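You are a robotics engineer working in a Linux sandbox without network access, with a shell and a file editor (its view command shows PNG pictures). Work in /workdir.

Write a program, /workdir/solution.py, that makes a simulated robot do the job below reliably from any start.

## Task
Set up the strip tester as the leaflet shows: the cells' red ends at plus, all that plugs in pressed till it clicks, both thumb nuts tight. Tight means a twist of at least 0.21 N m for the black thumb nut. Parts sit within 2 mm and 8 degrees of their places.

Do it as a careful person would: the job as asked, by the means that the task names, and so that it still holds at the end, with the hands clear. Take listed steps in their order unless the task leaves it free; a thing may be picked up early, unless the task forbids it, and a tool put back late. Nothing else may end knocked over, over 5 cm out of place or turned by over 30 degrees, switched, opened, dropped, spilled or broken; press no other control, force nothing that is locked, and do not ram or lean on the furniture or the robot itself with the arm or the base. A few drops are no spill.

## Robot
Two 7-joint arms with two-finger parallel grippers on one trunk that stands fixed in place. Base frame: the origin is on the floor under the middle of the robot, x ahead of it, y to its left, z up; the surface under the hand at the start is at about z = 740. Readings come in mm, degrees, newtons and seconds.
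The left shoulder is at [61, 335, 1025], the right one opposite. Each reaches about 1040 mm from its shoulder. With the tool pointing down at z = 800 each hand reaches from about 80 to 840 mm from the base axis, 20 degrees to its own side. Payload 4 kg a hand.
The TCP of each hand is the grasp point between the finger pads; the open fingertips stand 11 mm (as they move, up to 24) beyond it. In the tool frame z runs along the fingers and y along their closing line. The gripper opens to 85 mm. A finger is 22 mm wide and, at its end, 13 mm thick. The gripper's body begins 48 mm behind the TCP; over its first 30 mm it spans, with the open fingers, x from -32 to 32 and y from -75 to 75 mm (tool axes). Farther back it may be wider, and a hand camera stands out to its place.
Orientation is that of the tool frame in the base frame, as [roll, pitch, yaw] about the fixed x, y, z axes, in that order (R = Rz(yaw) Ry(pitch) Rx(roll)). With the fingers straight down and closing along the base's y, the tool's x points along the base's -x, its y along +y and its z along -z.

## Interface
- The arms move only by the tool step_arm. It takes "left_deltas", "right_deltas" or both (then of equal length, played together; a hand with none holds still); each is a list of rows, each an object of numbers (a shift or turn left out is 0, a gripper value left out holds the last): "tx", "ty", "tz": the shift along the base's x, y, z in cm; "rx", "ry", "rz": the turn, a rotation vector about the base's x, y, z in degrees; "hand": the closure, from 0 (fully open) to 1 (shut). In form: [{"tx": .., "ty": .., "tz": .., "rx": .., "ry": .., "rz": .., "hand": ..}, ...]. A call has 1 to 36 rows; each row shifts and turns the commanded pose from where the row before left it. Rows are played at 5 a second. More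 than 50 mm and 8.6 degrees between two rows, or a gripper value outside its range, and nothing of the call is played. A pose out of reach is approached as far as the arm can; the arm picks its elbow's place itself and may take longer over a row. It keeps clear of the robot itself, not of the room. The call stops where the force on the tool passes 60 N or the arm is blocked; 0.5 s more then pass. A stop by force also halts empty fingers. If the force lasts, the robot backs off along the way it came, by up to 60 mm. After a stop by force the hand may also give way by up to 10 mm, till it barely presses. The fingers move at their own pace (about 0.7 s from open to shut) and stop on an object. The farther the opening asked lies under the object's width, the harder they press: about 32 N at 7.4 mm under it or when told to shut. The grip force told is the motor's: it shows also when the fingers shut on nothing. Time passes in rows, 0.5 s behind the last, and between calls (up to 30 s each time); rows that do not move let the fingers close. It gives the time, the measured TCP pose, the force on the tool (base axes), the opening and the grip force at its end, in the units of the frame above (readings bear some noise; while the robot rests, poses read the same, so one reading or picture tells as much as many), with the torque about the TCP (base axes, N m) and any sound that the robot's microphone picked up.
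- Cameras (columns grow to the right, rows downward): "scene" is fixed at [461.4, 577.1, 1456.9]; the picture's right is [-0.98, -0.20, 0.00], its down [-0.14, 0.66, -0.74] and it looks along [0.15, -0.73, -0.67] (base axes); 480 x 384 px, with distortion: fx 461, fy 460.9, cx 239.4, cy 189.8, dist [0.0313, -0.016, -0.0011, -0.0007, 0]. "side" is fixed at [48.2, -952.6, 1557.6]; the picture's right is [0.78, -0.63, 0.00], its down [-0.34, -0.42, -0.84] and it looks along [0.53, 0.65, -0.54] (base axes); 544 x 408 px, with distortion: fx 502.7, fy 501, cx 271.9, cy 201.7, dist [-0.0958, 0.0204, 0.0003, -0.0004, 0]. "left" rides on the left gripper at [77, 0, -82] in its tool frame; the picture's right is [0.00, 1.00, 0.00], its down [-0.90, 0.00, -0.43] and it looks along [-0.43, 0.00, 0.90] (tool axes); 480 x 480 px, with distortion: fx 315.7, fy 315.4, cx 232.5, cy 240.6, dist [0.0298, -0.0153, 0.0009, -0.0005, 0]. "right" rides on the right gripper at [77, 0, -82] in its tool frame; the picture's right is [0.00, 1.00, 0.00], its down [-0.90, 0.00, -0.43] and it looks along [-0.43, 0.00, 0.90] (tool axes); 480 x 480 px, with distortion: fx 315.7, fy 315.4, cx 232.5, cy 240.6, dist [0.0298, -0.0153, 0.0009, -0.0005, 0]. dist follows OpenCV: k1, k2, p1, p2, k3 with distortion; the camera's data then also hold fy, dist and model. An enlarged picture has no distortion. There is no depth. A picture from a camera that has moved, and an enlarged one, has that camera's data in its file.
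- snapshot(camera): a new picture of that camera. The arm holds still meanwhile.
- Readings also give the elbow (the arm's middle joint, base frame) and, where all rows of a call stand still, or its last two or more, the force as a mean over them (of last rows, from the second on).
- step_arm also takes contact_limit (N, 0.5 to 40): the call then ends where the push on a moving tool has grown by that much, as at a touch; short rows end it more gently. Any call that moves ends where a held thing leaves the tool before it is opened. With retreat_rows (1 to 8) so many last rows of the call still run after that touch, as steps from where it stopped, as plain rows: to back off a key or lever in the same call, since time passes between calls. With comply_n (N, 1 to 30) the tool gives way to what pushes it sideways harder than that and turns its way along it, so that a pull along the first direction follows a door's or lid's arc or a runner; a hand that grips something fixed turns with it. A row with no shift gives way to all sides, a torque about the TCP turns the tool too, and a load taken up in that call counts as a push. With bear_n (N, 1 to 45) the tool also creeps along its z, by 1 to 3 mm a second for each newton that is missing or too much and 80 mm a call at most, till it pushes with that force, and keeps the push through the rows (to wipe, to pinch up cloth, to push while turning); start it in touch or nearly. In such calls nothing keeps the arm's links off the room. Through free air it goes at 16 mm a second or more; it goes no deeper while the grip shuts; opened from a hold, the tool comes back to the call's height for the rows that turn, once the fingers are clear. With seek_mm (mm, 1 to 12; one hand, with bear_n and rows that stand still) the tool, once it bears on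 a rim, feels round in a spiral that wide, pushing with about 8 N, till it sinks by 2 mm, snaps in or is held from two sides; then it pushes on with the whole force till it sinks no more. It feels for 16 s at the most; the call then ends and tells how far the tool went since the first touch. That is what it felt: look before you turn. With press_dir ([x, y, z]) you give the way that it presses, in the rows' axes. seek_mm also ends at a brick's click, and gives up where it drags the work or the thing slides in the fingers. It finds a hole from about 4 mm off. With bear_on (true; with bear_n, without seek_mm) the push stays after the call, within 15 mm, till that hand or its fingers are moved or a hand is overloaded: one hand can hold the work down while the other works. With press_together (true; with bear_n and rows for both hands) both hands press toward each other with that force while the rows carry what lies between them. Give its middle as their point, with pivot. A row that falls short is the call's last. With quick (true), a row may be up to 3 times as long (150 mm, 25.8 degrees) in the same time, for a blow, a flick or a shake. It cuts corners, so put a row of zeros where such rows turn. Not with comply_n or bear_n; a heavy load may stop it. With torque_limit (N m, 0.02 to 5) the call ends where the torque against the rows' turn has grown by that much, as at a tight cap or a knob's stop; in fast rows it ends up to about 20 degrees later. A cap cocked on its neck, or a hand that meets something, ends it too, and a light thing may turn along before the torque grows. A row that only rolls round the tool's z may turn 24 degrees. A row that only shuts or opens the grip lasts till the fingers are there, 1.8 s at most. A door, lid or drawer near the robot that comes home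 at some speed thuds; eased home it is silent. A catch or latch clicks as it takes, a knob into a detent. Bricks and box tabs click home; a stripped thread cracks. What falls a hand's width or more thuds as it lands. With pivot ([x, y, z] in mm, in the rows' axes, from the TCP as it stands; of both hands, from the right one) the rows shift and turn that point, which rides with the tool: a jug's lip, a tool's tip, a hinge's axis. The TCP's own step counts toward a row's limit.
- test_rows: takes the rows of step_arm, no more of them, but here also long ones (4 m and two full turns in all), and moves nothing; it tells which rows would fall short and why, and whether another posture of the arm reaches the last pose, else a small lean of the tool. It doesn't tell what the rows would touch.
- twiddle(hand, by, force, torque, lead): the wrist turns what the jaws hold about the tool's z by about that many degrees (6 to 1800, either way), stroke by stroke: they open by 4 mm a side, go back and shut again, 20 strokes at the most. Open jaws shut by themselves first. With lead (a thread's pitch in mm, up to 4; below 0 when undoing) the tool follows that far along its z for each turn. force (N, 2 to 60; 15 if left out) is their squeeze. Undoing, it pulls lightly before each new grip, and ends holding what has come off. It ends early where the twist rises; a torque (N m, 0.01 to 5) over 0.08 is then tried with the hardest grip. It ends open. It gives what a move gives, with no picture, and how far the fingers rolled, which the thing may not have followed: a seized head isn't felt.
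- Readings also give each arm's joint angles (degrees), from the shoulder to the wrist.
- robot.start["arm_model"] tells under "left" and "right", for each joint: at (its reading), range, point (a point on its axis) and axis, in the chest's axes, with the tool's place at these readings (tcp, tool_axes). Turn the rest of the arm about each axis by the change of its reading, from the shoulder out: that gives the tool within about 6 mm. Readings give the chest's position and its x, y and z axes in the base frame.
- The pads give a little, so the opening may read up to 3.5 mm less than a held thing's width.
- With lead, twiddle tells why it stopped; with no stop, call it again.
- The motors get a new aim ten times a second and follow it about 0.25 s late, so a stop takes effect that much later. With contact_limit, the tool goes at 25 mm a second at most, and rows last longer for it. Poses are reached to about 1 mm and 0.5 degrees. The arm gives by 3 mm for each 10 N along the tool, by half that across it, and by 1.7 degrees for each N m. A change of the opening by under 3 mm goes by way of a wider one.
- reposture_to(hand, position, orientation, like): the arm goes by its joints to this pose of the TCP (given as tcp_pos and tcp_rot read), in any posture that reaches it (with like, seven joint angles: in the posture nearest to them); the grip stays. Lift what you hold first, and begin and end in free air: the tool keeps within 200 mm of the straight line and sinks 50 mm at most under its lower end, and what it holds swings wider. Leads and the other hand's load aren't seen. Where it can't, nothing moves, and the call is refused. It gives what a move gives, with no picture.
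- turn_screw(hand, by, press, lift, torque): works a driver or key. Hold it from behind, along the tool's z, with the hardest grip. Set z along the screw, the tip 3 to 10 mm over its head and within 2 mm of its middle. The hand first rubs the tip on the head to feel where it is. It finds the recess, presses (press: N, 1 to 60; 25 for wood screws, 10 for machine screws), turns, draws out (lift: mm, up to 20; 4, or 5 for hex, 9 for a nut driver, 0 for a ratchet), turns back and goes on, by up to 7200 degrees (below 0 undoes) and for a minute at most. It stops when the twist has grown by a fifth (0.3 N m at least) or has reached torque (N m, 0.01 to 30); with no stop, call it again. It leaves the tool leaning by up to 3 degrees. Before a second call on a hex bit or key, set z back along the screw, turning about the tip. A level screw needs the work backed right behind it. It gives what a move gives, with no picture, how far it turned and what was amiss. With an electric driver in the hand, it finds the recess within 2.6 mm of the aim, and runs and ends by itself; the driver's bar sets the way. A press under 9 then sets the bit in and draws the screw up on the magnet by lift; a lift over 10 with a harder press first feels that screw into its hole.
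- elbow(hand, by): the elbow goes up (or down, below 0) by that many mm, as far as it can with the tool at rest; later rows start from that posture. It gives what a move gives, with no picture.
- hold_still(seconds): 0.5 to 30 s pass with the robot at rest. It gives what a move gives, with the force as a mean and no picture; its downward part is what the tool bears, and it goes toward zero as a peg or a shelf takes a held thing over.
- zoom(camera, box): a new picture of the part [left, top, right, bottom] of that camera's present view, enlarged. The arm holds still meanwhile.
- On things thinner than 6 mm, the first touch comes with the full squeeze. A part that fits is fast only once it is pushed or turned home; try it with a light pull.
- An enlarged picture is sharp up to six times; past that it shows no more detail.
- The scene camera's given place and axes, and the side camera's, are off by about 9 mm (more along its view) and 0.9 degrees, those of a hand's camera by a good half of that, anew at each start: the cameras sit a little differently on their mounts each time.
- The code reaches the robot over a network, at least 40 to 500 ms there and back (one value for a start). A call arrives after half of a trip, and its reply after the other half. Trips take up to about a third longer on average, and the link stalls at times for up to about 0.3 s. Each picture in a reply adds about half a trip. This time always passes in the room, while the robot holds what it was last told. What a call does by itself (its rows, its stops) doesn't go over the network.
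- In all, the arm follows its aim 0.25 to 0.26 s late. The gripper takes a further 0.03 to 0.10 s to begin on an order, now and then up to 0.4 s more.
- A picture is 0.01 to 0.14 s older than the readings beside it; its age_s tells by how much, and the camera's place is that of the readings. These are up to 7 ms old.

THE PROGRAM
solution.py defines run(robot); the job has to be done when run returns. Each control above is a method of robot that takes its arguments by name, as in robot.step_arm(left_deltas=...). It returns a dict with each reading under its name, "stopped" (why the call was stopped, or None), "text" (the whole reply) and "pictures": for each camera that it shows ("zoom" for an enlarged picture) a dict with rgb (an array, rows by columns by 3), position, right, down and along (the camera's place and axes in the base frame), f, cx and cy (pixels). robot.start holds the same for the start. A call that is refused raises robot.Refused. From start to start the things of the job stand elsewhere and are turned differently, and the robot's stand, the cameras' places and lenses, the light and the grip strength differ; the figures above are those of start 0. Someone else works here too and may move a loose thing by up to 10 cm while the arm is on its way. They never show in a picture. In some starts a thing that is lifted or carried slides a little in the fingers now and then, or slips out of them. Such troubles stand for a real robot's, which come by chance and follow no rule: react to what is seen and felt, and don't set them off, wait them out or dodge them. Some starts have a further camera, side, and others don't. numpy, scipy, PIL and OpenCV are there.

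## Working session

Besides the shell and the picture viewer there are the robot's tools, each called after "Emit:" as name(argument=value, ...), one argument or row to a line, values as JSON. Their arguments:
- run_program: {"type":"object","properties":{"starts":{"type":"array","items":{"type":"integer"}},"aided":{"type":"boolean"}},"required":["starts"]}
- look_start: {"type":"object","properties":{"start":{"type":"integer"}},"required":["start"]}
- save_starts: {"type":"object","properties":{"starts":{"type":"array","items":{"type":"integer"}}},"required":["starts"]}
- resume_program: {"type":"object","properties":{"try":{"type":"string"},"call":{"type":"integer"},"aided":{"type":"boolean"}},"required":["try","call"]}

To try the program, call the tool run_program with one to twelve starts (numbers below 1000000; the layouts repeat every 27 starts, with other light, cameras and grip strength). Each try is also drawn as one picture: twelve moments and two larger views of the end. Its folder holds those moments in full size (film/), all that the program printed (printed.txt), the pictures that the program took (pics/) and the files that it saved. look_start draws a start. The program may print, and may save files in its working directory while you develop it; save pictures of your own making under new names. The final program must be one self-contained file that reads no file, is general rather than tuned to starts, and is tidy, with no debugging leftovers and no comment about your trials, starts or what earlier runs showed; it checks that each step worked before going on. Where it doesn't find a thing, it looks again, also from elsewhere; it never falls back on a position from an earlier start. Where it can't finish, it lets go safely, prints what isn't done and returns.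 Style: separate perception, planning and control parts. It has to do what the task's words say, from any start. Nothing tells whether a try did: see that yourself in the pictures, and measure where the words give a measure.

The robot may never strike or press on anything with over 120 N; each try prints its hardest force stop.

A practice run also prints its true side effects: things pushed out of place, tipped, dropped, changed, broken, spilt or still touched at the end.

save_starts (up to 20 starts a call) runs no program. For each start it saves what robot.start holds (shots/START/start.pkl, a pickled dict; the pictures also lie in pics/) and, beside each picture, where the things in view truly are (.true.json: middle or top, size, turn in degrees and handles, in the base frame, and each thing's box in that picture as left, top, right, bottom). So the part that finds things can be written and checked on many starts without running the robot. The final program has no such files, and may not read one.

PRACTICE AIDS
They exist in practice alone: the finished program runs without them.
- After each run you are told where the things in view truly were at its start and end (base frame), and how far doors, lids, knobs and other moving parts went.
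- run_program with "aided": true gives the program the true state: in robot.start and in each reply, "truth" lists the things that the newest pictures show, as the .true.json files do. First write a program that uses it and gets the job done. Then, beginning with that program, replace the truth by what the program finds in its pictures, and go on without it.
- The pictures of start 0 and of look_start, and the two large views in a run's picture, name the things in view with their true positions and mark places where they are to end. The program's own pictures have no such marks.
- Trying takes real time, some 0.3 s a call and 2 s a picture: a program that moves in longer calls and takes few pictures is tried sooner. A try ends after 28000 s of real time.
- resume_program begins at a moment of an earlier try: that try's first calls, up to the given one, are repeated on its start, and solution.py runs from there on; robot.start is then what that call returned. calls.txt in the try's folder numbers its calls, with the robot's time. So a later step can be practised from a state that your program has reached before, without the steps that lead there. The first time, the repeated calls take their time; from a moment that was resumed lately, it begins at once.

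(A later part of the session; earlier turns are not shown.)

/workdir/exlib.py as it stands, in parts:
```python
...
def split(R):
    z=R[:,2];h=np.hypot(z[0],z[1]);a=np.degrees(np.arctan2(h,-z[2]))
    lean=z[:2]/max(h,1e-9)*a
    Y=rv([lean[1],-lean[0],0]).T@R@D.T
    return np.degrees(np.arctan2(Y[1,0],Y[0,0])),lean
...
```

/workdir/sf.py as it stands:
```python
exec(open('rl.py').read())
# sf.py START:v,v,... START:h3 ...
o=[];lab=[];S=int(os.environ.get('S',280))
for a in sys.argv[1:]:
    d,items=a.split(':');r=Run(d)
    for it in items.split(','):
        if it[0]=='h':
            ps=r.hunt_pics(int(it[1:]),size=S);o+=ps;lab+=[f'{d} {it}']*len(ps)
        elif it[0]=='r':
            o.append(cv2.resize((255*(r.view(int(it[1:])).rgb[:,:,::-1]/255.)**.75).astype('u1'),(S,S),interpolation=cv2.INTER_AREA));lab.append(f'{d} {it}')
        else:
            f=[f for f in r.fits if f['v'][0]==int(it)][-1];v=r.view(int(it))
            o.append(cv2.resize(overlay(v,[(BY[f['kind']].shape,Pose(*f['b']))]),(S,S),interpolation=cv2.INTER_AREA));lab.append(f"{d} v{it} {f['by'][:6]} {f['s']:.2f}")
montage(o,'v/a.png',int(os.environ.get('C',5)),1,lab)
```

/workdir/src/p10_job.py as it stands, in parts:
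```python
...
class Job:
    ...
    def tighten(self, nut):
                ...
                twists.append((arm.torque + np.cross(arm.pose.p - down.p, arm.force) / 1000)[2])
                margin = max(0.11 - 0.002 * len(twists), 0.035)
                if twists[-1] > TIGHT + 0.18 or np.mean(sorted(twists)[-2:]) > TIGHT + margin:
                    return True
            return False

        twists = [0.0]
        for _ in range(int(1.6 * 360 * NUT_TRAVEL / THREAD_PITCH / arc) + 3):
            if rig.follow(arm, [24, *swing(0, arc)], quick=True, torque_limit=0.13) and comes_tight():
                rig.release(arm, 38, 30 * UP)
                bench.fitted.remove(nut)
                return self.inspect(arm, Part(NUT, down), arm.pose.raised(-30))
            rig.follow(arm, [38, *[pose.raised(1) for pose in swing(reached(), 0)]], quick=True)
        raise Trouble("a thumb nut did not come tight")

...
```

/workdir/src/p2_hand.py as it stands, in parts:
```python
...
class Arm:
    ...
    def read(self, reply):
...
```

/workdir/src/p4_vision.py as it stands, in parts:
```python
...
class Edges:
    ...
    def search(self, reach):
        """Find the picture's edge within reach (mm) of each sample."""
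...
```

```bash
cd /workdir; for d in runs/029_*; do s=$(grep -o 'HEARD:snap' $d/log.txt | wc -l); p=$(grep -o 'HEARD:pop' $d/log.txt | wc -l); l=$(grep -c 'left the tool' $d/log.txt); echo $d snap $s pop $p left $l $(grep -o 'HEARD:[a-z ]*' $d/log.txt | grep -v 'snap\|pop' | sort | uniq -c) presses $(grep -c ' PRESS ' $d/log.txt) searches $(grep -c SEARCH $d/log.txt); done; grep -n TIGHTEN runs/028_start344/log.txt runs/029_start328/log.txt; tail -120 runs/029_start328/log.txt | sed -E 's/ +/ /g; s/\[ /[/g; s/quick=True//; s/torque_limit/tl/' | cut -c1-175
```

```text
runs/029_start324 snap 13 pop 1 left 0 presses 6 searches 0
runs/029_start325 snap 12 pop 0 left 0 presses 0 searches 0
runs/029_start328 snap 6 pop 0 left 1 presses 0 searches 1
runs/029_start329 snap 12 pop 0 left 0 presses 0 searches 2
runs/029_start330 snap 12 pop 0 left 0 presses 0 searches 2
runs/029_start331 snap 12 pop 0 left 2 1 HEARD:thud presses 0 searches 3
runs/029_start332 snap 12 pop 0 left 2 presses 0 searches 3
runs/029_start333 snap 12 pop 0 left 0 presses 0 searches 1
runs/029_start334 snap 12 pop 0 left 0 presses 0 searches 1
runs/029_start335 snap 12 pop 0 left 0 presses 0 searches 0
runs/029_start337 snap 12 pop 0 left 0 presses 0 searches 1
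runs/029_start338 snap 12 pop 0 left 0 presses 0 searches 1
runs/028_start344/log.txt:300: 451.8 TIGHTEN <thumb nut [708.7 -94.1 830.0] t0 h-0 s1.00>
runs/028_start344/log.txt:357: 588.8 TIGHTEN <thumb nut [708.7 113.9 830.0] t0 h-0 s1.00>
runs/029_start328/log.txt:298: 481.8 TIGHTEN <thumb nut [659.2 -94.1 830.0] t0 h-0 s1.00>
runs/029_start328/log.txt:395: 717.6 TIGHTEN <thumb nut [659.3 113.9 830.0] t0 h-0 s1.00>
 571.8 . comes_tight R 1 [659.0 -93.7 842.2] y90 l[0 0] e [0.0 0.0 0.0] 0.1 F [0.5 0.4 -0.1] T [-2 -2 0] w27.2/39 sw42 
 576.5 . tighten R 11 [658.8 -94.2 842.7] y-32 l[0 0] e [-0.4 -0.1 -0.2] 0.4 F [0.8 0.1 0.5] T [1 0 -2] w38.1/0 sw51  
 578.0 . tighten R 12 [658.0 -93.6 842.0] y-35 l[0 0] e [-1.2 0.5 0.1] 122.9 F [-1.3 1.1 -0.1] T [-5 -1 -10] w27.2/20 sw51  tl=0.13 STOP:stopped in row 2 (right hand): the tor
 579.0 . comes_tight R 1 [658.1 -93.6 842.1] y-35 l[0 0] e [0.1 0.0 0.1] 0.3 F [-3.5 -1.3 0.9] T [11 12 -17] w27.2/40 sw50 
 580.0 . comes_tight R 1 [658.2 -93.6 842.0] y-36 l[0 0] e [-1.0 0.5 0.1] 1.1 F [-3.6 -0.2 1.8] T [3 13 16] w27.2/40 sw51 
 581.0 . comes_tight R 1 [658.3 -93.6 842.0] y-39 l[0 0] e [-0.9 0.5 0.1] 1.1 F [-4.9 -1.4 0.6] T [22 4 23] w27.0/40 sw50 
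 581.9 . comes_tight R 1 [658.4 -93.7 842.0] y-42 l[0 0] e [-0.8 0.4 0.1] 1.1 F [-2.6 2.2 0.2] T [-8 15 34] w27.4/39 sw49 
 582.9 . comes_tight R 1 [658.5 -93.7 842.0] y-45 l[0 0] e [-0.7 0.4 0.1] 1.1 F [-1.2 2.0 0.4] T [-10 11 32] w27.4/40 sw49 
 585.1 . release R 5 [660.6 -94.5 871.7] y-46 l[0 0] e [1.7 -0.5 -0.2] 0.3 F [0.2 0.5 0.0] T [-4 -1 -2] w38.2/0 sw49 
 586.8 . travel R 3 [661.9 -95.6 927.0] y-46 l[0 0] e [1.5 -1.0 0.3] 0.0 F [1.0 0.6 0.6] T [-2 1 1] w38.2/0 sw48 6,61,-53,44,44,89,94 
 586.8 ~ sight thumb nut v57 s0.80 c1.00 [-0.1 -0.1 0.0][-0.0 0.0 0.1]
 586.8 plan#13 2.1s
 586.8 TAKE <move 0.9 R <thumb nut [780.7 -233.1 747.5] t0 h2 s0.74> pick [778.8 -236.5 769.6] y-118 l[5 9] w28 to [659.3 113.9 830.0] fit>
 593.3 . travel R 12 [773.4 -246.5 854.6] y-118 l[5 9] e [-0.5 -0.8 0.9] 0.4 F [-0.6 0.3 1.2] T [2 2 -2] w46.0/0 sw46 -7,70,-47,34,36,79,46 
 593.3 ~ sight thumb nut v58 s1.00 c1.00 [0.0 0.1 0.0][-0.0 -0.0 1.6]
 595.4 . travel R 3 [779.8 -236.6 796.2] y-116 l[4 9] e [0.8 -0.1 1.6] 0.5 F [0.9 0.6 -1.1] T [2 -4 -2] w46.0/0 sw46 -6,74,-46,33,37,75,48 
 597.4 . slide R 6 [779.3 -236.2 769.6] y-116 l[5 9] e [0.3 0.3 -0.0] 0.3 F [0.1 -0.1 0.5] T [-2 -1 0] w46.0/0 sw46 contact_limit=5 
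 598.7 . take R 1 [779.2 -236.2 769.6] y-116 l[5 9] e [0.1 0.2 -0.0] 0.2 F [-0.6 -0.5 -0.4] T [0 -2 3] w27.5/41 sw46 
 600.1 . slide R 3 [778.6 -235.7 775.1] y-116 l[5 9] e [-0.5 0.6 -0.5] 0.1 F [0.5 0.7 0.0] T [-2 1 -3] w27.5/41 sw45 contact_limit=12 
 601.5 . slide R 3 [778.5 -235.9 797.0] y-116 l[5 9] e [-0.4 0.2 -0.4] 0.1 F [0.4 0.4 0.1] T [0 3 -1] w27.5/40 sw45 
 601.5 take -> <thumb nut [-0.4 -0.1 22.4] t170 h0 s1.00>
 601.5 FIT R <thumb nut [-0.4 -0.1 22.4] t170 h0 s1.00> [659.3 113.9 830.0]
 605.6 . travel R 13 [653.9 111.2 879.1] y-135 l[7 7] e [-2.8 -0.1 0.5] 0.4 F [-0.2 -0.7 1.2] T [-4 1 2] w0.0/33 sw37 28,67,-38,32,35,78,-2 STOP:stopped in row 13 (right hand)
 606.8 . still_holds R 2 [654.2 110.8 879.2] y-135 l[7 7] e [0.3 -0.4 0.1] 0.1 F [-0.4 0.5 0.3] T [-3 2 -2] w0.0/33 sw37 
 608.6 . slide R 4 [654.5 110.7 909.0] y-135 l[7 7] e [0.5 -0.3 -0.1] 0.1 F [0.2 0.3 0.0] T [1 6 -2] w0.0/33 sw37 
 608.6 SEARCH thumb nut [657.4 113.6 885.0]
 608.6 VERIFY <thumb nut [659.3 113.9 830.0] t0 h-0 s1.00>
 611.4 . travel R 6 [617.4 41.5 1021.1] y-160 l[12 21] e [-0.4 0.7 0.5] 0.2 F [0.1 0.3 -0.3] T [-3 -1 4] w85.0/0 sw33 8,43,-45,63,23,61,-24 
 614.7 . travel R 9 [554.1 53.6 1000.0] y-120 l[31 18] e [0.5 0.2 1.0] 0.2 F [-0.8 -0.1 1.5] T [3 2 -1] w85.0/0 sw20 16,29,-37,95,49,34,-19 
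 617.5 . travel R 6 [574.9 114.0 1019.7] y-140 l[24 0] e [-0.3 -0.5 -0.9] 0.2 F [0.3 0.7 0.2] T [2 -1 2] w85.0/0 sw24 36,45,-30,55,43,74,-24 
 620.3 . travel R 6 [622.2 91.9 1033.5] y-160 l[11 6] e [-0.5 -0.6 -0.5] 0.1 F [-0.4 -0.1 0.0] T [0 4 -1] w85.0/0 sw31 30,54,-33,29,30,89,-26 
 620.3 ~ verify thumb nut v59 s0.06 c0.00 [0.3 -0.4 -0.6][0.3 0.4 -0.1]
 620.3 verify -> False
 620.3 SCAN [657.4 113.6 760.0]
 623.9 . travel R 8 [585.5 70.2 950.6] y160 l[21 12] e [0.5 -0.7 0.0] 0.2 F [0.1 0.6 0.6] T [-2 0 2] w85.0/0 sw17 25,39,-25,77,28,46,-78 
 626.8 . travel R 6 [536.3 113.6 928.1] y-180 l[36 0] e [0.5 -0.0 -1.0] 0.1 F [0.7 0.0 -0.4] T [1 -2 -1] w85.0/0 sw9 50,40,-12,83,53,49,-90 
 630.0 . travel R 8 [572.5 114.8 950.3] y-140 l[24 0] e [-0.9 0.5 -0.3] 0.2 F [0.1 -0.3 0.0] T [-1 -1 -1] w85.0/0 sw22 36,47,-28,64,44,64,-30 
 633.0 . travel R 7 [635.9 75.6 962.6] y-160 l[6 10] e [-0.8 -0.9 -1.3] 0.0 F [-0.4 0.8 0.0] T [-3 2 -2] w85.0/0 sw32 23,56,-35,40,25,78,-24 
 633.0 hunt#0 v63+4 r160 17s <thumb nut [729.8 -16.0 746.9] t170 h2 s0.56>
 633.0 EXAMINE <thumb nut [729.8 -16.0 746.9] t170 h2 s0.56>
 654.0 . travel R 8 [656.2 -58.5 938.4] y160 l[21 12] e [-1.1 0.3 0.9] 0.2 F [0.4 0.6 -0.2] T [-4 -1 -2] w85.0/0 sw18 8,39,-27,80,22,42,-60 
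 657.4 . travel R 9 [608.1 -16.1 915.6] y-160 l[36 0] e [-0.0 -0.4 -0.4] 0.2 F [0.4 0.3 0.8] T [-2 -1 1] w85.0/0 sw7 34,36,-10,94,57,35,-65 
 660.1 . travel R 4 [657.1 26.7 936.3] y-160 l[21 -12] e [-0.2 0.0 -1.2] 0.3 F [-0.3 0.7 -0.6] T [-2 1 -4] w85.0/0 sw17 34,54,-19,48,40,76,-34 
 662.9 . travel R 6 [686.7 -16.3 950.6] y180 l[12 0] e [-0.8 -0.3 -0.3] 0.2 F [0.0 -0.1 0.6] T [4 3 2] w85.0/0 sw22 21,54,-24,43,26,76,-39 
 662.9 hunt#1 v67+4 r12 11s <thumb nut [731.1 -16.7 747.5] t0 h45 s0.80>
 662.9 examine -> True
 662.9 AUDIT
 662.9 plan#14 2.4s
 662.9 TAKE <move 1.7 R <thumb nut [731.1 -16.7 747.5] t0 h45 s0.80> pick [735.0 -16.7 771.0] y180 l[10 0] w28 to [659.3 113.9 830.0] fit>
 678.6 . travel R 4 [723.4 -17.0 854.8] y179 l[10 0] e [-1.2 -0.3 -0.3] 0.3 F [-0.3 0.6 -0.4] T [1 -2 1] w46.1/0 sw24 21,65,-22,36,26,73,-36 
 678.6 ~ sight thumb nut v71 s0.88 c1.00 [1.2 0.1 -0.0][-0.0 -0.0 1.7]
 680.8 . travel R 3 [735.8 -16.4 796.1] y-178 l[10 0] e [-0.4 0.1 0.1] 0.2 F [0.3 -0.1 -0.5] T [-1 0 -1] w46.1/0 sw22 21,70,-22,35,26,69,-34 
 682.7 . slide R 6 [736.9 -15.1 771.1] y-178 l[10 0] e [0.7 1.4 0.1] 0.2 F [-0.2 -0.1 -0.7] T [2 -3 4] w46.1/0 sw21 contact_limit=5 
 684.1 . take R 1 [737.0 -15.2 771.5] y-178 l[10 0] e [0.5 0.7 0.5] 0.1 F [-0.3 0.9 0.1] T [3 -2 -3] w28.3/41 sw23 
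 685.5 . slide R 3 [736.5 -16.3 777.5] y-178 l[10 0] e [-0.2 -0.7 0.3] 0.1 F [0.5 0.1 -0.2] T [-3 -1 1] w28.3/41 sw22 contact_limit=12 
 686.9 . slide R 3 [736.1 -15.1 799.5] y-178 l[10 0] e [-0.5 0.8 0.2] 0.1 F [0.2 -0.8 0.0] T [1 1 0] w28.3/40 sw21 
 686.9 take -> <thumb nut [-8.7 1.2 22.8] t170 h-180 s0.88>
 686.9 FIT R <thumb nut [-8.7 1.2 22.8] t170 h-180 s0.88> [659.3 113.9 830.0]
 690.3 . travel R 11 [665.0 115.7 880.0] y-150 l[9 5] e [1.7 -0.5 -0.5] 0.2 F [-0.6 -0.7 0.2] T [-1 -1 -1] w27.3/41 sw28 32,68,-27,26,27,79,-14 
 690.3 ~ inhand thumb nut v72 s0.91 [-0.4 -0.1 2.5][0.0 -18.1 0.0]
 693.9 . travel R 6 [656.2 111.8 883.8] y-150 l[24 14] e [0.2 -0.0 0.6] 0.2 F [0.6 0.2 -1.0] T [0 3 -2] w27.3/41 sw23 25,52,-27,68,39,40,-33 
 693.9 ~ inhand thumb nut v73 s0.92 [0.1 -0.1 -0.0][0.0 -0.0 0.0]
 693.9 INSERT R <thumb nut [-9.1 -0.2 25.3] t152 h-180 s0.92> [656.0 111.7 856.6] [659.3 113.9 830.0]
 695.9 . slide R 4 [656.4 111.9 869.1] y-150 l[24 14] e [0.4 0.2 -0.0] 0.2 F [0.7 -0.3 1.4] T [-1 -1 0] w27.3/41 sw21 contact_limit=4 
 697.7 . lower R 7 [656.3 111.6 863.8] y-150 l[24 14] e [0.3 -0.1 10.2] 0.1 F [-0.8 -1.2 -0.5] T [1 1 -1] w27.3/41 sw22 contact_limit=4 STOP:stopped in row 5 (right hand): TOU
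 700.8 . seek R 3 [655.5 111.9 856.5] y-150 l[25 14] e [-0.8 0.3 -7.3] 0.6 F [0.5 1.1 0.3] T [3 4 -1] w27.3/41 sw21 bear_n=10 seek_mm=4 STOP:stopped in row 3 (right hand): it 
 700.8 insert -> True
 702.5 . release R 3 [656.4 111.6 872.6] y-150 l[25 14] e [0.9 -0.3 1.1] 0.0 F [-0.1 -0.3 0.0] T [-1 1 0] w45.8/0 sw21 
 704.7 . travel R 5 [631.2 97.4 934.4] y-150 l[24 14] e [-0.4 -0.3 -0.2] 0.1 F [-0.4 -0.1 1.5] T [-1 -1 0] w45.8/0 sw22 24,45,-28,71,36,43,-32 
 704.7 ~ sight thumb nut v74 s0.56 c1.00 [0.4 -0.2 -0.0][0.0 0.0 -0.0]
 704.7 VERIFY <thumb nut [659.3 113.9 830.0] t0 h-0 s1.00>
 708.1 . travel R 8 [586.4 69.6 1019.0] y160 l[21 12] e [-0.4 -1.5 -1.6] 0.3 F [0.0 -0.2 0.3] T [1 2 2] w85.4/0 sw14 27,35,-22,70,21,54,-72 
 710.9 . travel R 6 [537.6 114.2 999.2] y-180 l[36 0] e [-0.0 0.3 0.1] 0.3 F [0.5 -1.3 0.2] T [0 0 1] w85.4/0 sw7 50,36,-11,77,46,56,-80 
 714.1 . travel R 8 [575.8 115.4 1020.2] y-140 l[24 0] e [0.6 0.9 -0.4] 0.4 F [0.1 0.4 0.3] T [1 -2 -2] w85.4/0 sw20 38,44,-24,54,38,73,-22 
 717.6 . travel R 6 [622.4 92.6 1034.8] y-160 l[10 6] e [-0.3 0.1 0.8] 0.1 F [0.2 -0.4 -0.7] T [-3 2 -1] w85.4/0 sw27 32,54,-27,28,24,89,-24 
 717.6 ~ verify thumb nut v75 s0.58 c1.00 [-0.3 -0.1 1.2][-0.0 0.5 -0.3]
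 717.6 verify -> True
 717.6 TIGHTEN <thumb nut [659.3 113.9 830.0] t0 h-0 s1.00>
 717.6 PARK R
 724.6 . park R 16 [377.6 -469.1 1031.4] y-70 l[0 0] e [-2.4 0.9 1.4] 0.3 F [-0.1 0.3 -1.4] T [2 0 1] w85.4/0 sw26 
 724.6 park -> True
 731.7 . travel L 28 [660.8 111.7 871.5] y-88 l[0 0] e [1.5 -2.2 -0.4] 0.3 F [0.1 0.4 -0.2] T [-1 -3 -4] w38.2/0 sw16 28,54,22,54,-19,74,-102 
 733.7 . slide L 6 [660.2 112.9 844.1] y-88 l[0 0] e [0.9 -1.0 1.2] 0.1 F [0.3 -0.6 -0.3] T [3 2 3] w38.2/0 sw18 contact_limit=5 
 738.6 . tighten L 12 [659.8 113.7 843.7] y32 l[0 0] e [0.5 -0.2 1.8] 0.3 F [-0.1 1.5 2.6] T [2 5 -2] w27.0/15 sw59  tl=0.13 
 743.3 . tighten L 11 [659.3 112.5 843.3] y-87 l[0 0] e [0.0 -1.4 0.4] 0.6 F [-0.7 0.0 -0.7] T [3 -2 0] w38.2/0 sw44  
 748.1 . tighten L 12 [659.3 113.9 842.7] y31 l[0 0] e [0.0 0.0 0.8] 0.5 F [0.1 0.9 1.3] T [0 -1 -6] w27.1/16 sw47  tl=0.13 
 752.8 . tighten L 12 [659.1 113.5 843.4] y-88 l[0 0] e [-0.2 -0.4 0.5] 0.4 F [0.2 -1.3 0.5] T [2 1 2] w38.5/0 sw43  
 757.6 . tighten L 12 [659.0 113.7 842.4] y32 l[0 0] e [-0.3 -0.2 0.5] 0.2 F [-0.5 0.0 1.8] T [4 0 1] w27.3/16 sw53  tl=0.13 
 762.4 . tighten L 12 [659.4 113.9 842.6] y-88 l[0 0] e [0.1 0.0 -0.3] 0.3 F [-1.0 0.3 -0.4] T [-6 -3 4] w38.3/0 sw46  
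 767.1 . tighten L 12 [659.3 113.6 842.1] y32 l[0 0] e [0.0 -0.3 0.2] 0.6 F [-3.0 0.5 2.0] T [2 5 1] w27.1/16 sw48  tl=0.13 
 772.3 . tighten L 12 [659.3 113.3 842.6] y-88 l[0 0] e [0.0 -0.6 -0.3] 0.2 F [-0.2 -0.7 1.1] T [-2 -1 0] w38.1/0 sw45  
 777.3 . tighten L 12 [659.5 113.8 842.2] y32 l[0 0] e [0.2 -0.1 0.3] 0.2 F [0.3 0.7 2.0] T [0 -8 1] w27.3/16 sw51  tl=0.13 
 782.2 . tighten L 12 [659.1 113.8 842.5] y-88 l[0 0] e [-0.2 -0.1 -0.4] 0.1 F [0.2 0.4 -0.6] T [-1 -1 -1] w38.6/0 sw45  
 787.0 . tighten L 12 [659.6 113.6 842.0] y32 l[0 0] e [0.3 -0.3 0.1] 0.2 F [0.1 0.3 -0.5] T [2 -2 1] w27.2/16 sw52  tl=0.13 
 791.7 . tighten L 11 [659.7 113.8 843.4] y-88 l[0 0] e [0.4 -0.1 0.5] 0.2 F [0.3 0.3 -0.3] T [1 -1 0] w38.4/0 sw47  
 796.4 . tighten L 12 [658.9 114.3 842.1] y32 l[0 0] e [-0.4 0.4 0.2] 0.2 F [-0.6 -0.4 0.9] T [0 1 -2] w27.3/16 sw46  tl=0.13 
 801.1 . tighten L 11 [659.0 113.1 842.3] y-88 l[0 0] e [-0.3 -0.8 -0.6] 0.2 F [0.6 -0.4 -0.5] T [2 -3 -1] w38.3/0 sw51  
 805.8 . tighten L 12 [659.8 114.6 841.8] y32 l[0 0] e [0.5 0.7 -0.1] 0.4 F [0.0 -0.3 1.4] T [-3 0 -2] w27.3/16 sw49  tl=0.13 
 810.5 . tighten L 12 [658.9 113.6 842.5] y-88 l[0 0] e [-0.4 -0.3 -0.4] 0.4 F [-0.1 -0.4 0.5] T [-1 2 5] w38.1/0 sw49  
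 815.3 . tighten L 12 [659.4 113.9 842.0] y32 l[0 0] e [0.1 0.0 0.1] 0.3 F [-0.1 -0.8 -0.9] T [1 4 3] w27.0/16 sw51  tl=0.13 
 820.0 . tighten L 12 [659.8 113.0 843.0] y-88 l[0 0] e [0.5 -0.9 0.1] 0.3 F [-0.2 0.3 0.8] T [-5 -2 -1] w38.6/0 sw45  
 824.8 . tighten L 12 [659.3 114.7 842.5] y32 l[0 0] e [0.0 0.8 0.6] 0.2 F [-0.4 0.0 0.0] T [0 0 0] w27.3/16 sw52  tl=0.13 
 829.5 . tighten L 12 [659.5 113.5 842.9] y-88 l[0 0] e [0.2 -0.4 0.0] 0.3 F [-0.2 0.6 -0.5] T [0 -1 4] w38.6/0 sw49  
 834.2 . tighten L 12 [659.1 113.9 841.8] y32 l[0 0] e [-0.2 0.0 -0.1] 0.2 F [-0.2 0.7 2.0] T [-4 -2 -3] w27.4/16 sw52  tl=0.13 
 839.0 . tighten L 12 [660.0 113.5 842.2] y-88 l[0 0] e [0.7 -0.4 -0.7] 0.1 F [-0.4 -0.3 0.3] T [0 1 0] w38.1/0 sw44  
 843.8 . tighten L 12 [658.6 114.1 841.3] y32 l[0 0] e [-0.7 0.2 -0.6] 0.2 F [0.2 -0.5 -0.1] T [2 1 0] w27.2/16 sw53  tl=0.13 
 848.5 . tighten L 12 [658.9 113.8 843.1] y-88 l[0 0] e [-0.4 -0.1 0.2] 0.4 F [0.0 0.0 0.0] T [-4 0 0] w38.4/0 sw49  
 853.2 . tighten L 12 [658.8 113.6 842.1] y32 l[0 0] e [-0.5 -0.3 0.2] 0.4 F [-0.7 0.1 2.2] T [-1 3 2] w27.2/16 sw52  tl=0.13 
 858.0 . tighten L 12 [659.1 113.9 843.2] y-88 l[0 0] e [-0.2 0.0 0.3] 0.2 F [0.3 -0.3 -0.9] T [2 2 2] w38.6/0 sw43  
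 862.8 . tighten L 12 [659.1 113.9 842.1] y32 l[0 0] e [-0.2 0.0 0.2] 0.4 F [-2.6 -0.2 3.1] T [0 3 2] w27.4/15 sw53  tl=0.13 
 867.4 . tighten L 12 [659.5 114.4 842.4] y-88 l[0 0] e [0.2 0.5 -0.5] 0.1 F [0.8 0.1 0.2] T [-1 2 -1] w38.4/0 sw48  
 872.2 . tighten L 12 [659.3 113.9 842.0] y32 l[0 0] e [0.0 0.0 0.1] 0.2 F [-0.9 -0.5 0.2] T [-1 0 0] w27.0/16 sw46  tl=0.13 
 876.9 . tighten L 11 [659.1 113.7 842.1] y-88 l[0 0] e [-0.2 -0.2 -0.8] 0.3 F [0.2 0.6 -0.4] T [0 -1 -5] w38.3/0 sw48  
 881.7 . tighten L 12 [659.7 113.8 842.0] y32 l[0 0] e [0.4 -0.1 0.1] 0.4 F [-1.4 0.7 0.7] T [1 -1 3] w27.3/16 sw50  tl=0.13 
 886.5 . tighten L 12 [658.8 113.7 843.2] y-88 l[0 0] e [-0.5 -0.2 0.3] 0.2 F [0.3 -0.2 -0.1] T [3 2 2] w38.4/0 sw52  
 891.1 . tighten L 12 [659.1 114.2 842.2] y32 l[0 0] e [-0.2 0.3 0.3] 0.4 F [-2.1 -0.3 3.3] T [-1 0 -3] w27.1/16 sw47  tl=0.13 
 896.3 . tighten L 12 [660.1 113.6 842.5] y-88 l[0 0] e [0.8 -0.3 -0.4] 0.3 F [-0.8 -0.4 0.4] T [-2 1 1] w38.5/0 sw49  
 896.3 PARK L
 905.0 . park L 35 [378.4 470.8 1029.6] y70 l[0 0] e [-1.6 0.8 -0.4] 0.3 F [-0.2 0.2 0.4] T [-4 -1 0] w38.5/0 sw5 
 905.0 park -> True
```

```bash
cd /workdir; sed -n 298,337p runs/029_start328/log.txt | sed -E 's/ +/ /g; s/\[ /[/g; s/quick=True//; s/torque_limit/tl/' | cut -c1-175; cat > st_nut.py <<'E'
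import glob,re,sys
for d in sorted(glob.glob(sys.argv[1])):
    L=open(d+'/log.txt').read().split(' TIGHTEN ')[1:]
    for seg in L:
        seg=seg.split('~ sight')[0].splitlines();o=[];arm='';lean=''
        for l in seg:
            m=re.search(r'\. (tighten|comes_tight) (\w) (\d+) .* y(-?\d+) l\[(.*?)\].* T \[ *(-?\d+) +(-?\d+) +(-?\d+)\] w([\d.]+)/(\d+)',l)
            if not m: continue
            if m[1]=='tighten':
                if 'torque_limit' in l:
                    o.append(m[8]+('!' if 'STOP' in l else ''));arm=m[2];sq=m[10] if 'STOP' not in l else (sq if o[:-1] else 0);lean=m[5]
            else: o.append('c'+m[8])
        print(d[-3:],arm,'sq',sq,'l',lean.split(),' '.join(o))
E
python3 st_nut.py 'runs/02[89]_*'
```

```text
 481.8 TIGHTEN <thumb nut [659.2 -94.1 830.0] t0 h-0 s1.00>
 486.6 . travel R 10 [658.7 -94.8 871.4] y-32 l[0 0] e [-0.5 -0.7 -0.5] 0.3 F [-0.4 0.1 0.9] T [1 -1 3] w38.3/0 sw16 15,56,-16,52,14,74,120 
 488.5 . slide R 6 [659.5 -95.0 842.8] y-32 l[0 0] e [0.3 -0.9 -0.1] 0.3 F [1.2 0.0 0.3] T [-3 6 0] w38.3/0 sw16 contact_limit=5 
 493.5 . tighten R 12 [658.8 -93.3 841.7] y88 l[0 0] e [-0.4 0.8 -0.2] 0.2 F [0.6 2.0 0.2] T [7 -3 -4] w27.4/18 sw55  tl=0.13 
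 498.2 . tighten R 11 [658.5 -94.4 842.3] y-32 l[0 0] e [-0.7 -0.3 -0.6] 0.2 F [-0.2 -1.5 0.5] T [3 0 -3] w38.5/0 sw45  
 503.0 . tighten R 12 [659.1 -94.3 841.8] y88 l[0 0] e [-0.1 -0.2 -0.1] 0.3 F [-2.3 0.8 1.0] T [2 0 5] w27.4/16 sw50  tl=0.13 
 507.9 . tighten R 12 [660.3 -94.6 842.3] y-32 l[0 0] e [1.1 -0.5 -0.6] 0.2 F [0.2 -0.3 -1.1] T [-2 -1 2] w37.6/0 sw51  
 512.6 . tighten R 12 [659.3 -93.3 842.2] y88 l[0 0] e [0.1 0.8 0.3] 0.4 F [-0.4 1.4 1.3] T [8 0 -6] w27.4/16 sw47  tl=0.13 
 517.4 . tighten R 12 [659.1 -94.1 843.2] y-32 l[0 0] e [-0.1 0.0 0.3] 0.4 F [-0.1 -0.6 -0.3] T [0 -3 0] w38.2/0 sw48  
 522.2 . tighten R 12 [659.0 -93.7 842.2] y88 l[0 0] e [-0.2 0.4 0.3] 0.2 F [0.3 -0.1 1.4] T [5 1 1] w27.4/15 sw48  tl=0.13 
 526.9 . tighten R 11 [658.8 -94.4 843.5] y-32 l[0 0] e [-0.4 -0.3 0.6] 0.4 F [-0.6 -0.1 -0.6] T [-1 -1 -2] w38.2/0 sw52  
 531.9 . tighten R 12 [659.1 -93.9 842.2] y88 l[0 0] e [-0.1 0.2 0.3] 0.6 F [0.5 0.0 1.8] T [-6 2 5] w27.4/15 sw48  tl=0.13 
 536.6 . tighten R 12 [659.8 -94.4 841.6] y-32 l[0 0] e [0.6 -0.3 -1.3] 0.1 F [0.2 -0.6 -0.3] T [-1 -5 1] w38.3/0 sw47  
 541.7 . tighten R 12 [658.9 -93.6 842.0] y88 l[0 0] e [-0.3 0.5 0.1] 0.3 F [0.7 3.4 0.3] T [-2 6 5] w27.2/15 sw45  tl=0.13 
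 546.4 . tighten R 11 [658.6 -94.4 842.6] y-32 l[0 0] e [-0.6 -0.3 -0.3] 0.3 F [-0.7 0.8 -0.8] T [-3 1 1] w38.4/0 sw53  
 551.3 . tighten R 12 [659.0 -94.0 841.5] y88 l[0 0] e [-0.2 0.1 -0.4] 0.5 F [-0.5 -1.8 0.6] T [8 -3 2] w27.3/15 sw42  tl=0.13 
 556.1 . tighten R 12 [658.8 -95.2 843.1] y-32 l[0 0] e [-0.4 -1.1 0.2] 0.3 F [0.1 -0.4 -0.1] T [-3 3 -1] w38.5/0 sw49  
 561.1 . tighten R 12 [659.0 -93.7 842.1] y88 l[0 0] e [-0.2 0.4 0.2] 0.2 F [-0.2 0.0 0.6] T [-8 4 2] w27.4/15 sw45  tl=0.13 
 565.9 . tighten R 12 [660.0 -94.3 843.5] y-32 l[0 0] e [0.8 -0.2 0.6] 0.3 F [0.0 -0.1 0.6] T [-2 0 -2] w38.4/0 sw51  
 570.8 . tighten R 12 [659.0 -93.7 842.2] y90 l[0 0] e [-0.2 0.4 0.3] 2.1 F [-0.6 -0.5 0.0] T [-8 -4 -14] w27.2/16 sw42  tl=0.13 STOP:stopped in row 12 (right hand): the torqu
 571.8 . comes_tight R 1 [659.0 -93.7 842.2] y90 l[0 0] e [0.0 0.0 0.0] 0.1 F [0.5 0.4 -0.1] T [-2 -2 0] w27.2/39 sw42 
 576.5 . tighten R 11 [658.8 -94.2 842.7] y-32 l[0 0] e [-0.4 -0.1 -0.2] 0.4 F [0.8 0.1 0.5] T [1 0 -2] w38.1/0 sw51  
 578.0 . tighten R 12 [658.0 -93.6 842.0] y-35 l[0 0] e [-1.2 0.5 0.1] 122.9 F [-1.3 1.1 -0.1] T [-5 -1 -10] w27.2/20 sw51  tl=0.13 STOP:stopped in row 2 (right hand): the tor
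 579.0 . comes_tight R 1 [658.1 -93.6 842.1] y-35 l[0 0] e [0.1 0.0 0.1] 0.3 F [-3.5 -1.3 0.9] T [11 12 -17] w27.2/40 sw50 
 580.0 . comes_tight R 1 [658.2 -93.6 842.0] y-36 l[0 0] e [-1.0 0.5 0.1] 1.1 F [-3.6 -0.2 1.8] T [3 13 16] w27.2/40 sw51 
 581.0 . comes_tight R 1 [658.3 -93.6 842.0] y-39 l[0 0] e [-0.9 0.5 0.1] 1.1 F [-4.9 -1.4 0.6] T [22 4 23] w27.0/40 sw50 
 581.9 . comes_tight R 1 [658.4 -93.7 842.0] y-42 l[0 0] e [-0.8 0.4 0.1] 1.1 F [-2.6 2.2 0.2] T [-8 15 34] w27.4/39 sw49 
 582.9 . comes_tight R 1 [658.5 -93.7 842.0] y-45 l[0 0] e [-0.7 0.4 0.1] 1.1 F [-1.2 2.0 0.4] T [-10 11 32] w27.4/40 sw49 
 585.1 . release R 5 [660.6 -94.5 871.7] y-46 l[0 0] e [1.7 -0.5 -0.2] 0.3 F [0.2 0.5 0.0] T [-4 -1 -2] w38.2/0 sw49 
 586.8 . travel R 3 [661.9 -95.6 927.0] y-46 l[0 0] e [1.5 -1.0 0.3] 0.0 F [1.0 0.6 0.6] T [-2 1 1] w38.2/0 sw48 6,61,-53,44,44,89,94 
 586.8 ~ sight thumb nut v57 s0.80 c1.00 [-0.1 -0.1 0.0][-0.0 0.0 0.1]
 586.8 plan#13 2.1s
 586.8 TAKE <move 0.9 R <thumb nut [780.7 -233.1 747.5] t0 h2 s0.74> pick [778.8 -236.5 769.6] y-118 l[5 9] w28 to [659.3 113.9 830.0] fit>
 593.3 . travel R 12 [773.4 -246.5 854.6] y-118 l[5 9] e [-0.5 -0.8 0.9] 0.4 F [-0.6 0.3 1.2] T [2 2 -2] w46.0/0 sw46 -7,70,-47,34,36,79,46 
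 593.3 ~ sight thumb nut v58 s1.00 c1.00 [0.0 0.1 0.0][-0.0 -0.0 1.6]
 595.4 . travel R 3 [779.8 -236.6 796.2] y-116 l[4 9] e [0.8 -0.1 1.6] 0.5 F [0.9 0.6 -1.1] T [2 -4 -2] w46.0/0 sw46 -6,74,-46,33,37,75,48 
 597.4 . slide R 6 [779.3 -236.2 769.6] y-116 l[5 9] e [0.3 0.3 -0.0] 0.3 F [0.1 -0.1 0.5] T [-2 -1 0] w46.0/0 sw46 contact_limit=5 
 598.7 . take R 1 [779.2 -236.2 769.6] y-116 l[5 9] e [0.1 0.2 -0.0] 0.2 F [-0.6 -0.5 -0.4] T [0 -2 3] w27.5/41 sw46 
 600.1 . slide R 3 [778.6 -235.7 775.1] y-116 l[5 9] e [-0.5 0.6 -0.5] 0.1 F [0.5 0.7 0.0] T [-2 1 -3] w27.5/41 sw45 contact_limit=12 
 601.5 . slide R 3 [778.5 -235.9 797.0] y-116 l[5 9] e [-0.4 0.2 -0.4] 0.1 F [0.4 0.4 0.1] T [0 3 -1] w27.5/40 sw45 
299 R sq 16 l ['10', '20'] -2 -1 0 -2 2 0 -7 -5 -1 0 -1 -3 5 -4 0 -2! c-2 -17! c8 c20 c32 c26 c40
299 L sq 16 l ['19', '-11'] -7 0 1 -3 2 0 0 -4 -3 -2 0 0 -3 2 1 2 -5 -6 -3 -22! c5 c22 c30 c32 c36
300 R sq 8 l ['0', '0'] 2 3 1 0 -5 -1 -6 2 3 -3! c5 c12 c18 c22 c26 c32 c35
300 L sq 8 l ['0', '0'] 3 7 2 3 -1 -6 0 6 -2 -3! c0 c15 c18 c18 c20 c31 c26 c23 c23 c24 c19 c17 c13 c10 c12 c28
309 R sq 8 l ['0', '0'] -2 1 0 2 2 3 -2 0 -1 -4! c3 c18 c17 c19 c33 c34
309 L sq 7 l ['0', '0'] -3 1 -3 6 4 -2 4 2 -8 7! c-5 c11 c25 c26 c23 c21 c20 c21 c19 c18 c11 c13 c7 c17 c28 c30 -1! c-5 c11 c24
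312 L sq 14 l ['22', '-6'] 2 0 0 2 3 2 1 2 4 1 1 -3 0 2 -5! c7 c26 c15 c28 c33
312 L sq 18 l ['22', '-24'] 0 -1 -2 -1 -6 -1 1 -1 -8 2 -3 -2 0 4 -1 -1 1 -2 -6 -13! c3 c22 c26 c30 c31
313 R sq 10 l ['0', '0'] -2 2 -1 0 2 1 2 1 4 -9! c12 c16 c17 c24 c23 c36 c36
313 R sq 12 l ['0', '0'] 3 0 1 2 1 -4 6 1 -7! c5 -9! c-8 c13 c19 c25 c25 c21 c25 c26 c16 c11 c8 c25 c16 c41
315 L sq 13 l ['0', '0'] -4 4 -3 -2 0 0 -1 0 0 -14! c2 c14 c18 c25 c25 c24 c39
315 L sq 9 l ['0', '0'] -2 3 -4 -1 5 0 0 -4 1 -13! c0 c18 c10 c21 c28 c26 c43
319 R sq 11 l ['0', '0'] 1 6 5 -4 3 1 2 -2 3 -9! c-5 c12 c18 c22 c25 c34 c35
319 L sq 12 l ['0', '0'] 2 4 3 0 2 2 -1 -5 10 -7! c7 c23 c24 c15 c27 c34 c36
320 R sq 14 l ['0', '0'] 4 1 -4 4 1 2 4 5 -11! c-11 c9 -10! c-8 c23 c33 c33
320 L sq 15 l ['0', '0'] 2 2 2 4 0 0 3 0 10 -9! c1 c19 c13 c20 c33 c38
321 R sq 12 l ['0', '0'] 1 0 0 -4 -2 -1 -2 -6 -1 -14! c0 c19 c22 c28 c29 c26 c34
321 L sq 13 l ['0', '0'] -4 1 1 3 -1 4 2 -4 2 -10! c-5 c13 c17 c19 c30 c35
322 R sq 17 l ['0', '0'] 3 1 -3 1 -4 1 1 3 -14! c-1 -13! c-8 c15 c13 c30 c33
322 L sq 20 l ['0', '0'] 2 1 -3 3 -1 -2 -1 1 -10! c2 -5! c-3 c11 c4 c16 c17 c24 c28 c25 c22 c14 c15 c23 c35
323 R sq 18 l ['21', '9'] -3 -1 -3 -6 2 4 -2 2 -4 -2 -2 -3 2 1 -27! c7 c27 c17 c30 c40
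323 L sq 18 l ['0', '0'] 4 -1 -4 1 5 3 2 1 -11! c-5 c18 0! c4 c14 c22 c28 c36
344 R sq 13 l ['0', '0'] 1 0 0 1 -5 1 -5 3 5 -12! c3 c11 c21 c24 c28 c28 c43
344 L sq 13 l ['0', '0'] 3 -2 -5 -5 -3 2 1 -1 -8! c-3 -1! c6 c29 c26 c28 c33 c24
324 R sq 11 l ['12', '30'] -2 -2 1 5 10 -6 -4 -4 -1 4 2 -1 1 -3 0 -2 -1 12 -8! c5 c21 c28 c39
324 L sq 11 l ['32', '-2'] 1 -1 -3 1! c0 c3 c3 c1 c-1 c4 c3 c4 c1 c1 c7 c4 c6 c1 c6 c0 -3 1 2 0 4 -1 -2 0 -6 0 1 -5 2 -6 0 0 -1 -3 1 -7 2! c-3 1! c-12 c7 c34 c32
325 R sq 13 l ['32', '-1'] 2 -5 -1 -1 -1 3 -2 6 4 -1 3 1 1 3 -4 0 4 0 6 7! c5 c21 c28 c26 c39
325 L sq 10 l ['15', '-16'] 3 1 2 4 5 1 1 4 -5 3 5 0 3 4 3! c-4 c12 c32 c29 c38
328 R sq 15 l ['0', '0'] -4 5 -6 1 5 5 2 2 -14! c0 -10! c-17 c16 c23 c34 c32
328 L sq 16 l ['0', '0'] -2 -6 1 1 1 1 -2 -2 3 0 -3 0 2 2 0 3 -3
329 R sq 17 l ['0', '0'] -4 1 6 -2 -2 -1 4 -4 2 -9! c0 c17 c19 c23 c35 c30
329 L sq 13 l ['0', '0'] -2 -1 -1 -2 -6 -2 -4 -3 11 -12! c-12 c21 c19 c23 c29 c40
330 R sq 14 l ['0', '0'] -2 -2 2 0 1 -2 3 2 5 -8! c2 c12 c18 c13 c26 c34 c32
330 R sq 11 l ['0', '0'] 1 -1 1 -2 4 3 -2 1 -10! c-3 1! c-3 c21 c18 c28 c33 c37
331 R sq 20 l ['0', '0'] 0 2 -1 -1 0 1 -4 -5 4 -8! c0 c22 c13 c14 c30 c34
331 L sq 20 l ['0', '0'] 0 -2 0 1 0 -1 3 -4 8 -7! c3 c11 c18 c18 c24 c30 c39
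332 R sq 12 l ['0', '0'] 6 0 -2 0 -2 -2 0 -1 -10! c0 -2! c-13 c23 c30 c32 c38
332 L sq 11 l ['0', '0'] 5 -3 4 -1 -3 3 0 4 6 0! c1 c8 c24 c13 c23 c39
333 R sq 8 l ['0', '0'] 1 -1 2 -2 1 -1 3 3 8 -1! c0 c16 c21 c26 c23 c19 c18 c17 c11 c16 c10 c27 c31 c33
333 L sq 7 l ['0', '0'] -2 -4 -1 3 5 2 3 0 4 -1! c4 c11 c21 c24 c28 c33 c32
334 R sq 15 l ['4', '22'] 0 -2 3 -5 -4 -3 -2 -2 1 -3 3 -2 0 -2 -5 8 -2! c5 c20 c26 c25 c42
334 L sq 11 l ['17', '-14'] -4 -4 -1 -1 0 1 1 -1 -3 -4 2 -2 -3 -1 -7 -3 -2 -5 -2 -17! c-6 c26 c29 c29 c43
335 R sq 15 l ['17', '14'] 2 4 -3 2 2 2 -5 -1 -1 4 5 -2 1 2 9 -6! c-13 c28 c36
335 R sq 12 l ['25', '21'] -3 6 -2 3 1 2 -2 -5 0 -5 3 -5 2 3 -3 1 -4 -1 0 -3 1 -6! c1 c34 c36
337 R sq 15 l ['0', '0'] 1 1 -5 -1 2 2 3 -1 -1 -7! c3 c16 c14 c25 c25 c32 c35
337 L sq 13 l ['0', '0'] 4 -5 -6 -7 0 -3 -6 0 4 -10! c-5 c22 c22 c20 c21 c32 c38
338 R sq 10 l ['19', '26'] 1 -2 -3 3 -1 -1 -6 1 -4 -1 1 2 -1 -1 4 -2 0 -5 -1 1 4 8 -2 0 -7 -1 -4! c8 c30 c24 c17 c9 c12 c1 c8 c7 c20 c24 c35
338 L sq 10 l ['0', '0'] 2 2 -6 1 -2 3 2 -2 6 3! c-2 c11 c19 c27 c24 c34 c36
```

```bash
cd /workdir; export OMP_NUM_THREADS=1 OPENBLAS_NUM_THREADS=1; grep -n '~.*thumb nut' runs/029_start328/log.txt | cut -c1-110; S=380 C=4 python3 sf.py 328:56,57,72,73,74,75,r76,r77
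```

```text
281: 461.5  ~ sight thumb nut v54 s0.94 c1.00 [-0.4 -0.1  0.0][-0.0 -0.0 -0.6]
290: 472.4  ~ inhand thumb nut v55 s0.74 [ 0.2 -0.1  0.1][-0.1 -0.8  0.0]
297: 481.8  ~ sight thumb nut v56 s0.82 c1.00 [-0.0 -0.2  0.0][-0.0 -0.0  0.2]
328: 586.8  ~ sight thumb nut v57 s0.80 c1.00 [-0.1 -0.1  0.0][-0.0  0.0  0.1]
332: 593.3  ~ sight thumb nut v58 s1.00 c1.00 [0.0 0.1 0.0][-0.0 -0.0  1.6]
349: 620.3   ~ verify thumb nut v59 s0.06 c0.00 [ 0.3 -0.4 -0.6][ 0.3  0.4 -0.1]
368: 678.6  ~ sight thumb nut v71 s0.88 c1.00 [ 1.2  0.1 -0.0][-0.0 -0.0  1.7]
377: 690.3  ~ inhand thumb nut v72 s0.91 [-0.4 -0.1  2.5][  0.0 -18.1   0.0]
379: 693.9  ~ inhand thumb nut v73 s0.92 [ 0.1 -0.1 -0.0][ 0.0 -0.0  0.0]
387: 704.7  ~ sight thumb nut v74 s0.56 c1.00 [ 0.4 -0.2 -0.0][ 0.0  0.0 -0.0]
393: 717.6   ~ verify thumb nut v75 s0.58 c1.00 [-0.3 -0.1  1.2][-0.0  0.5 -0.3]
```

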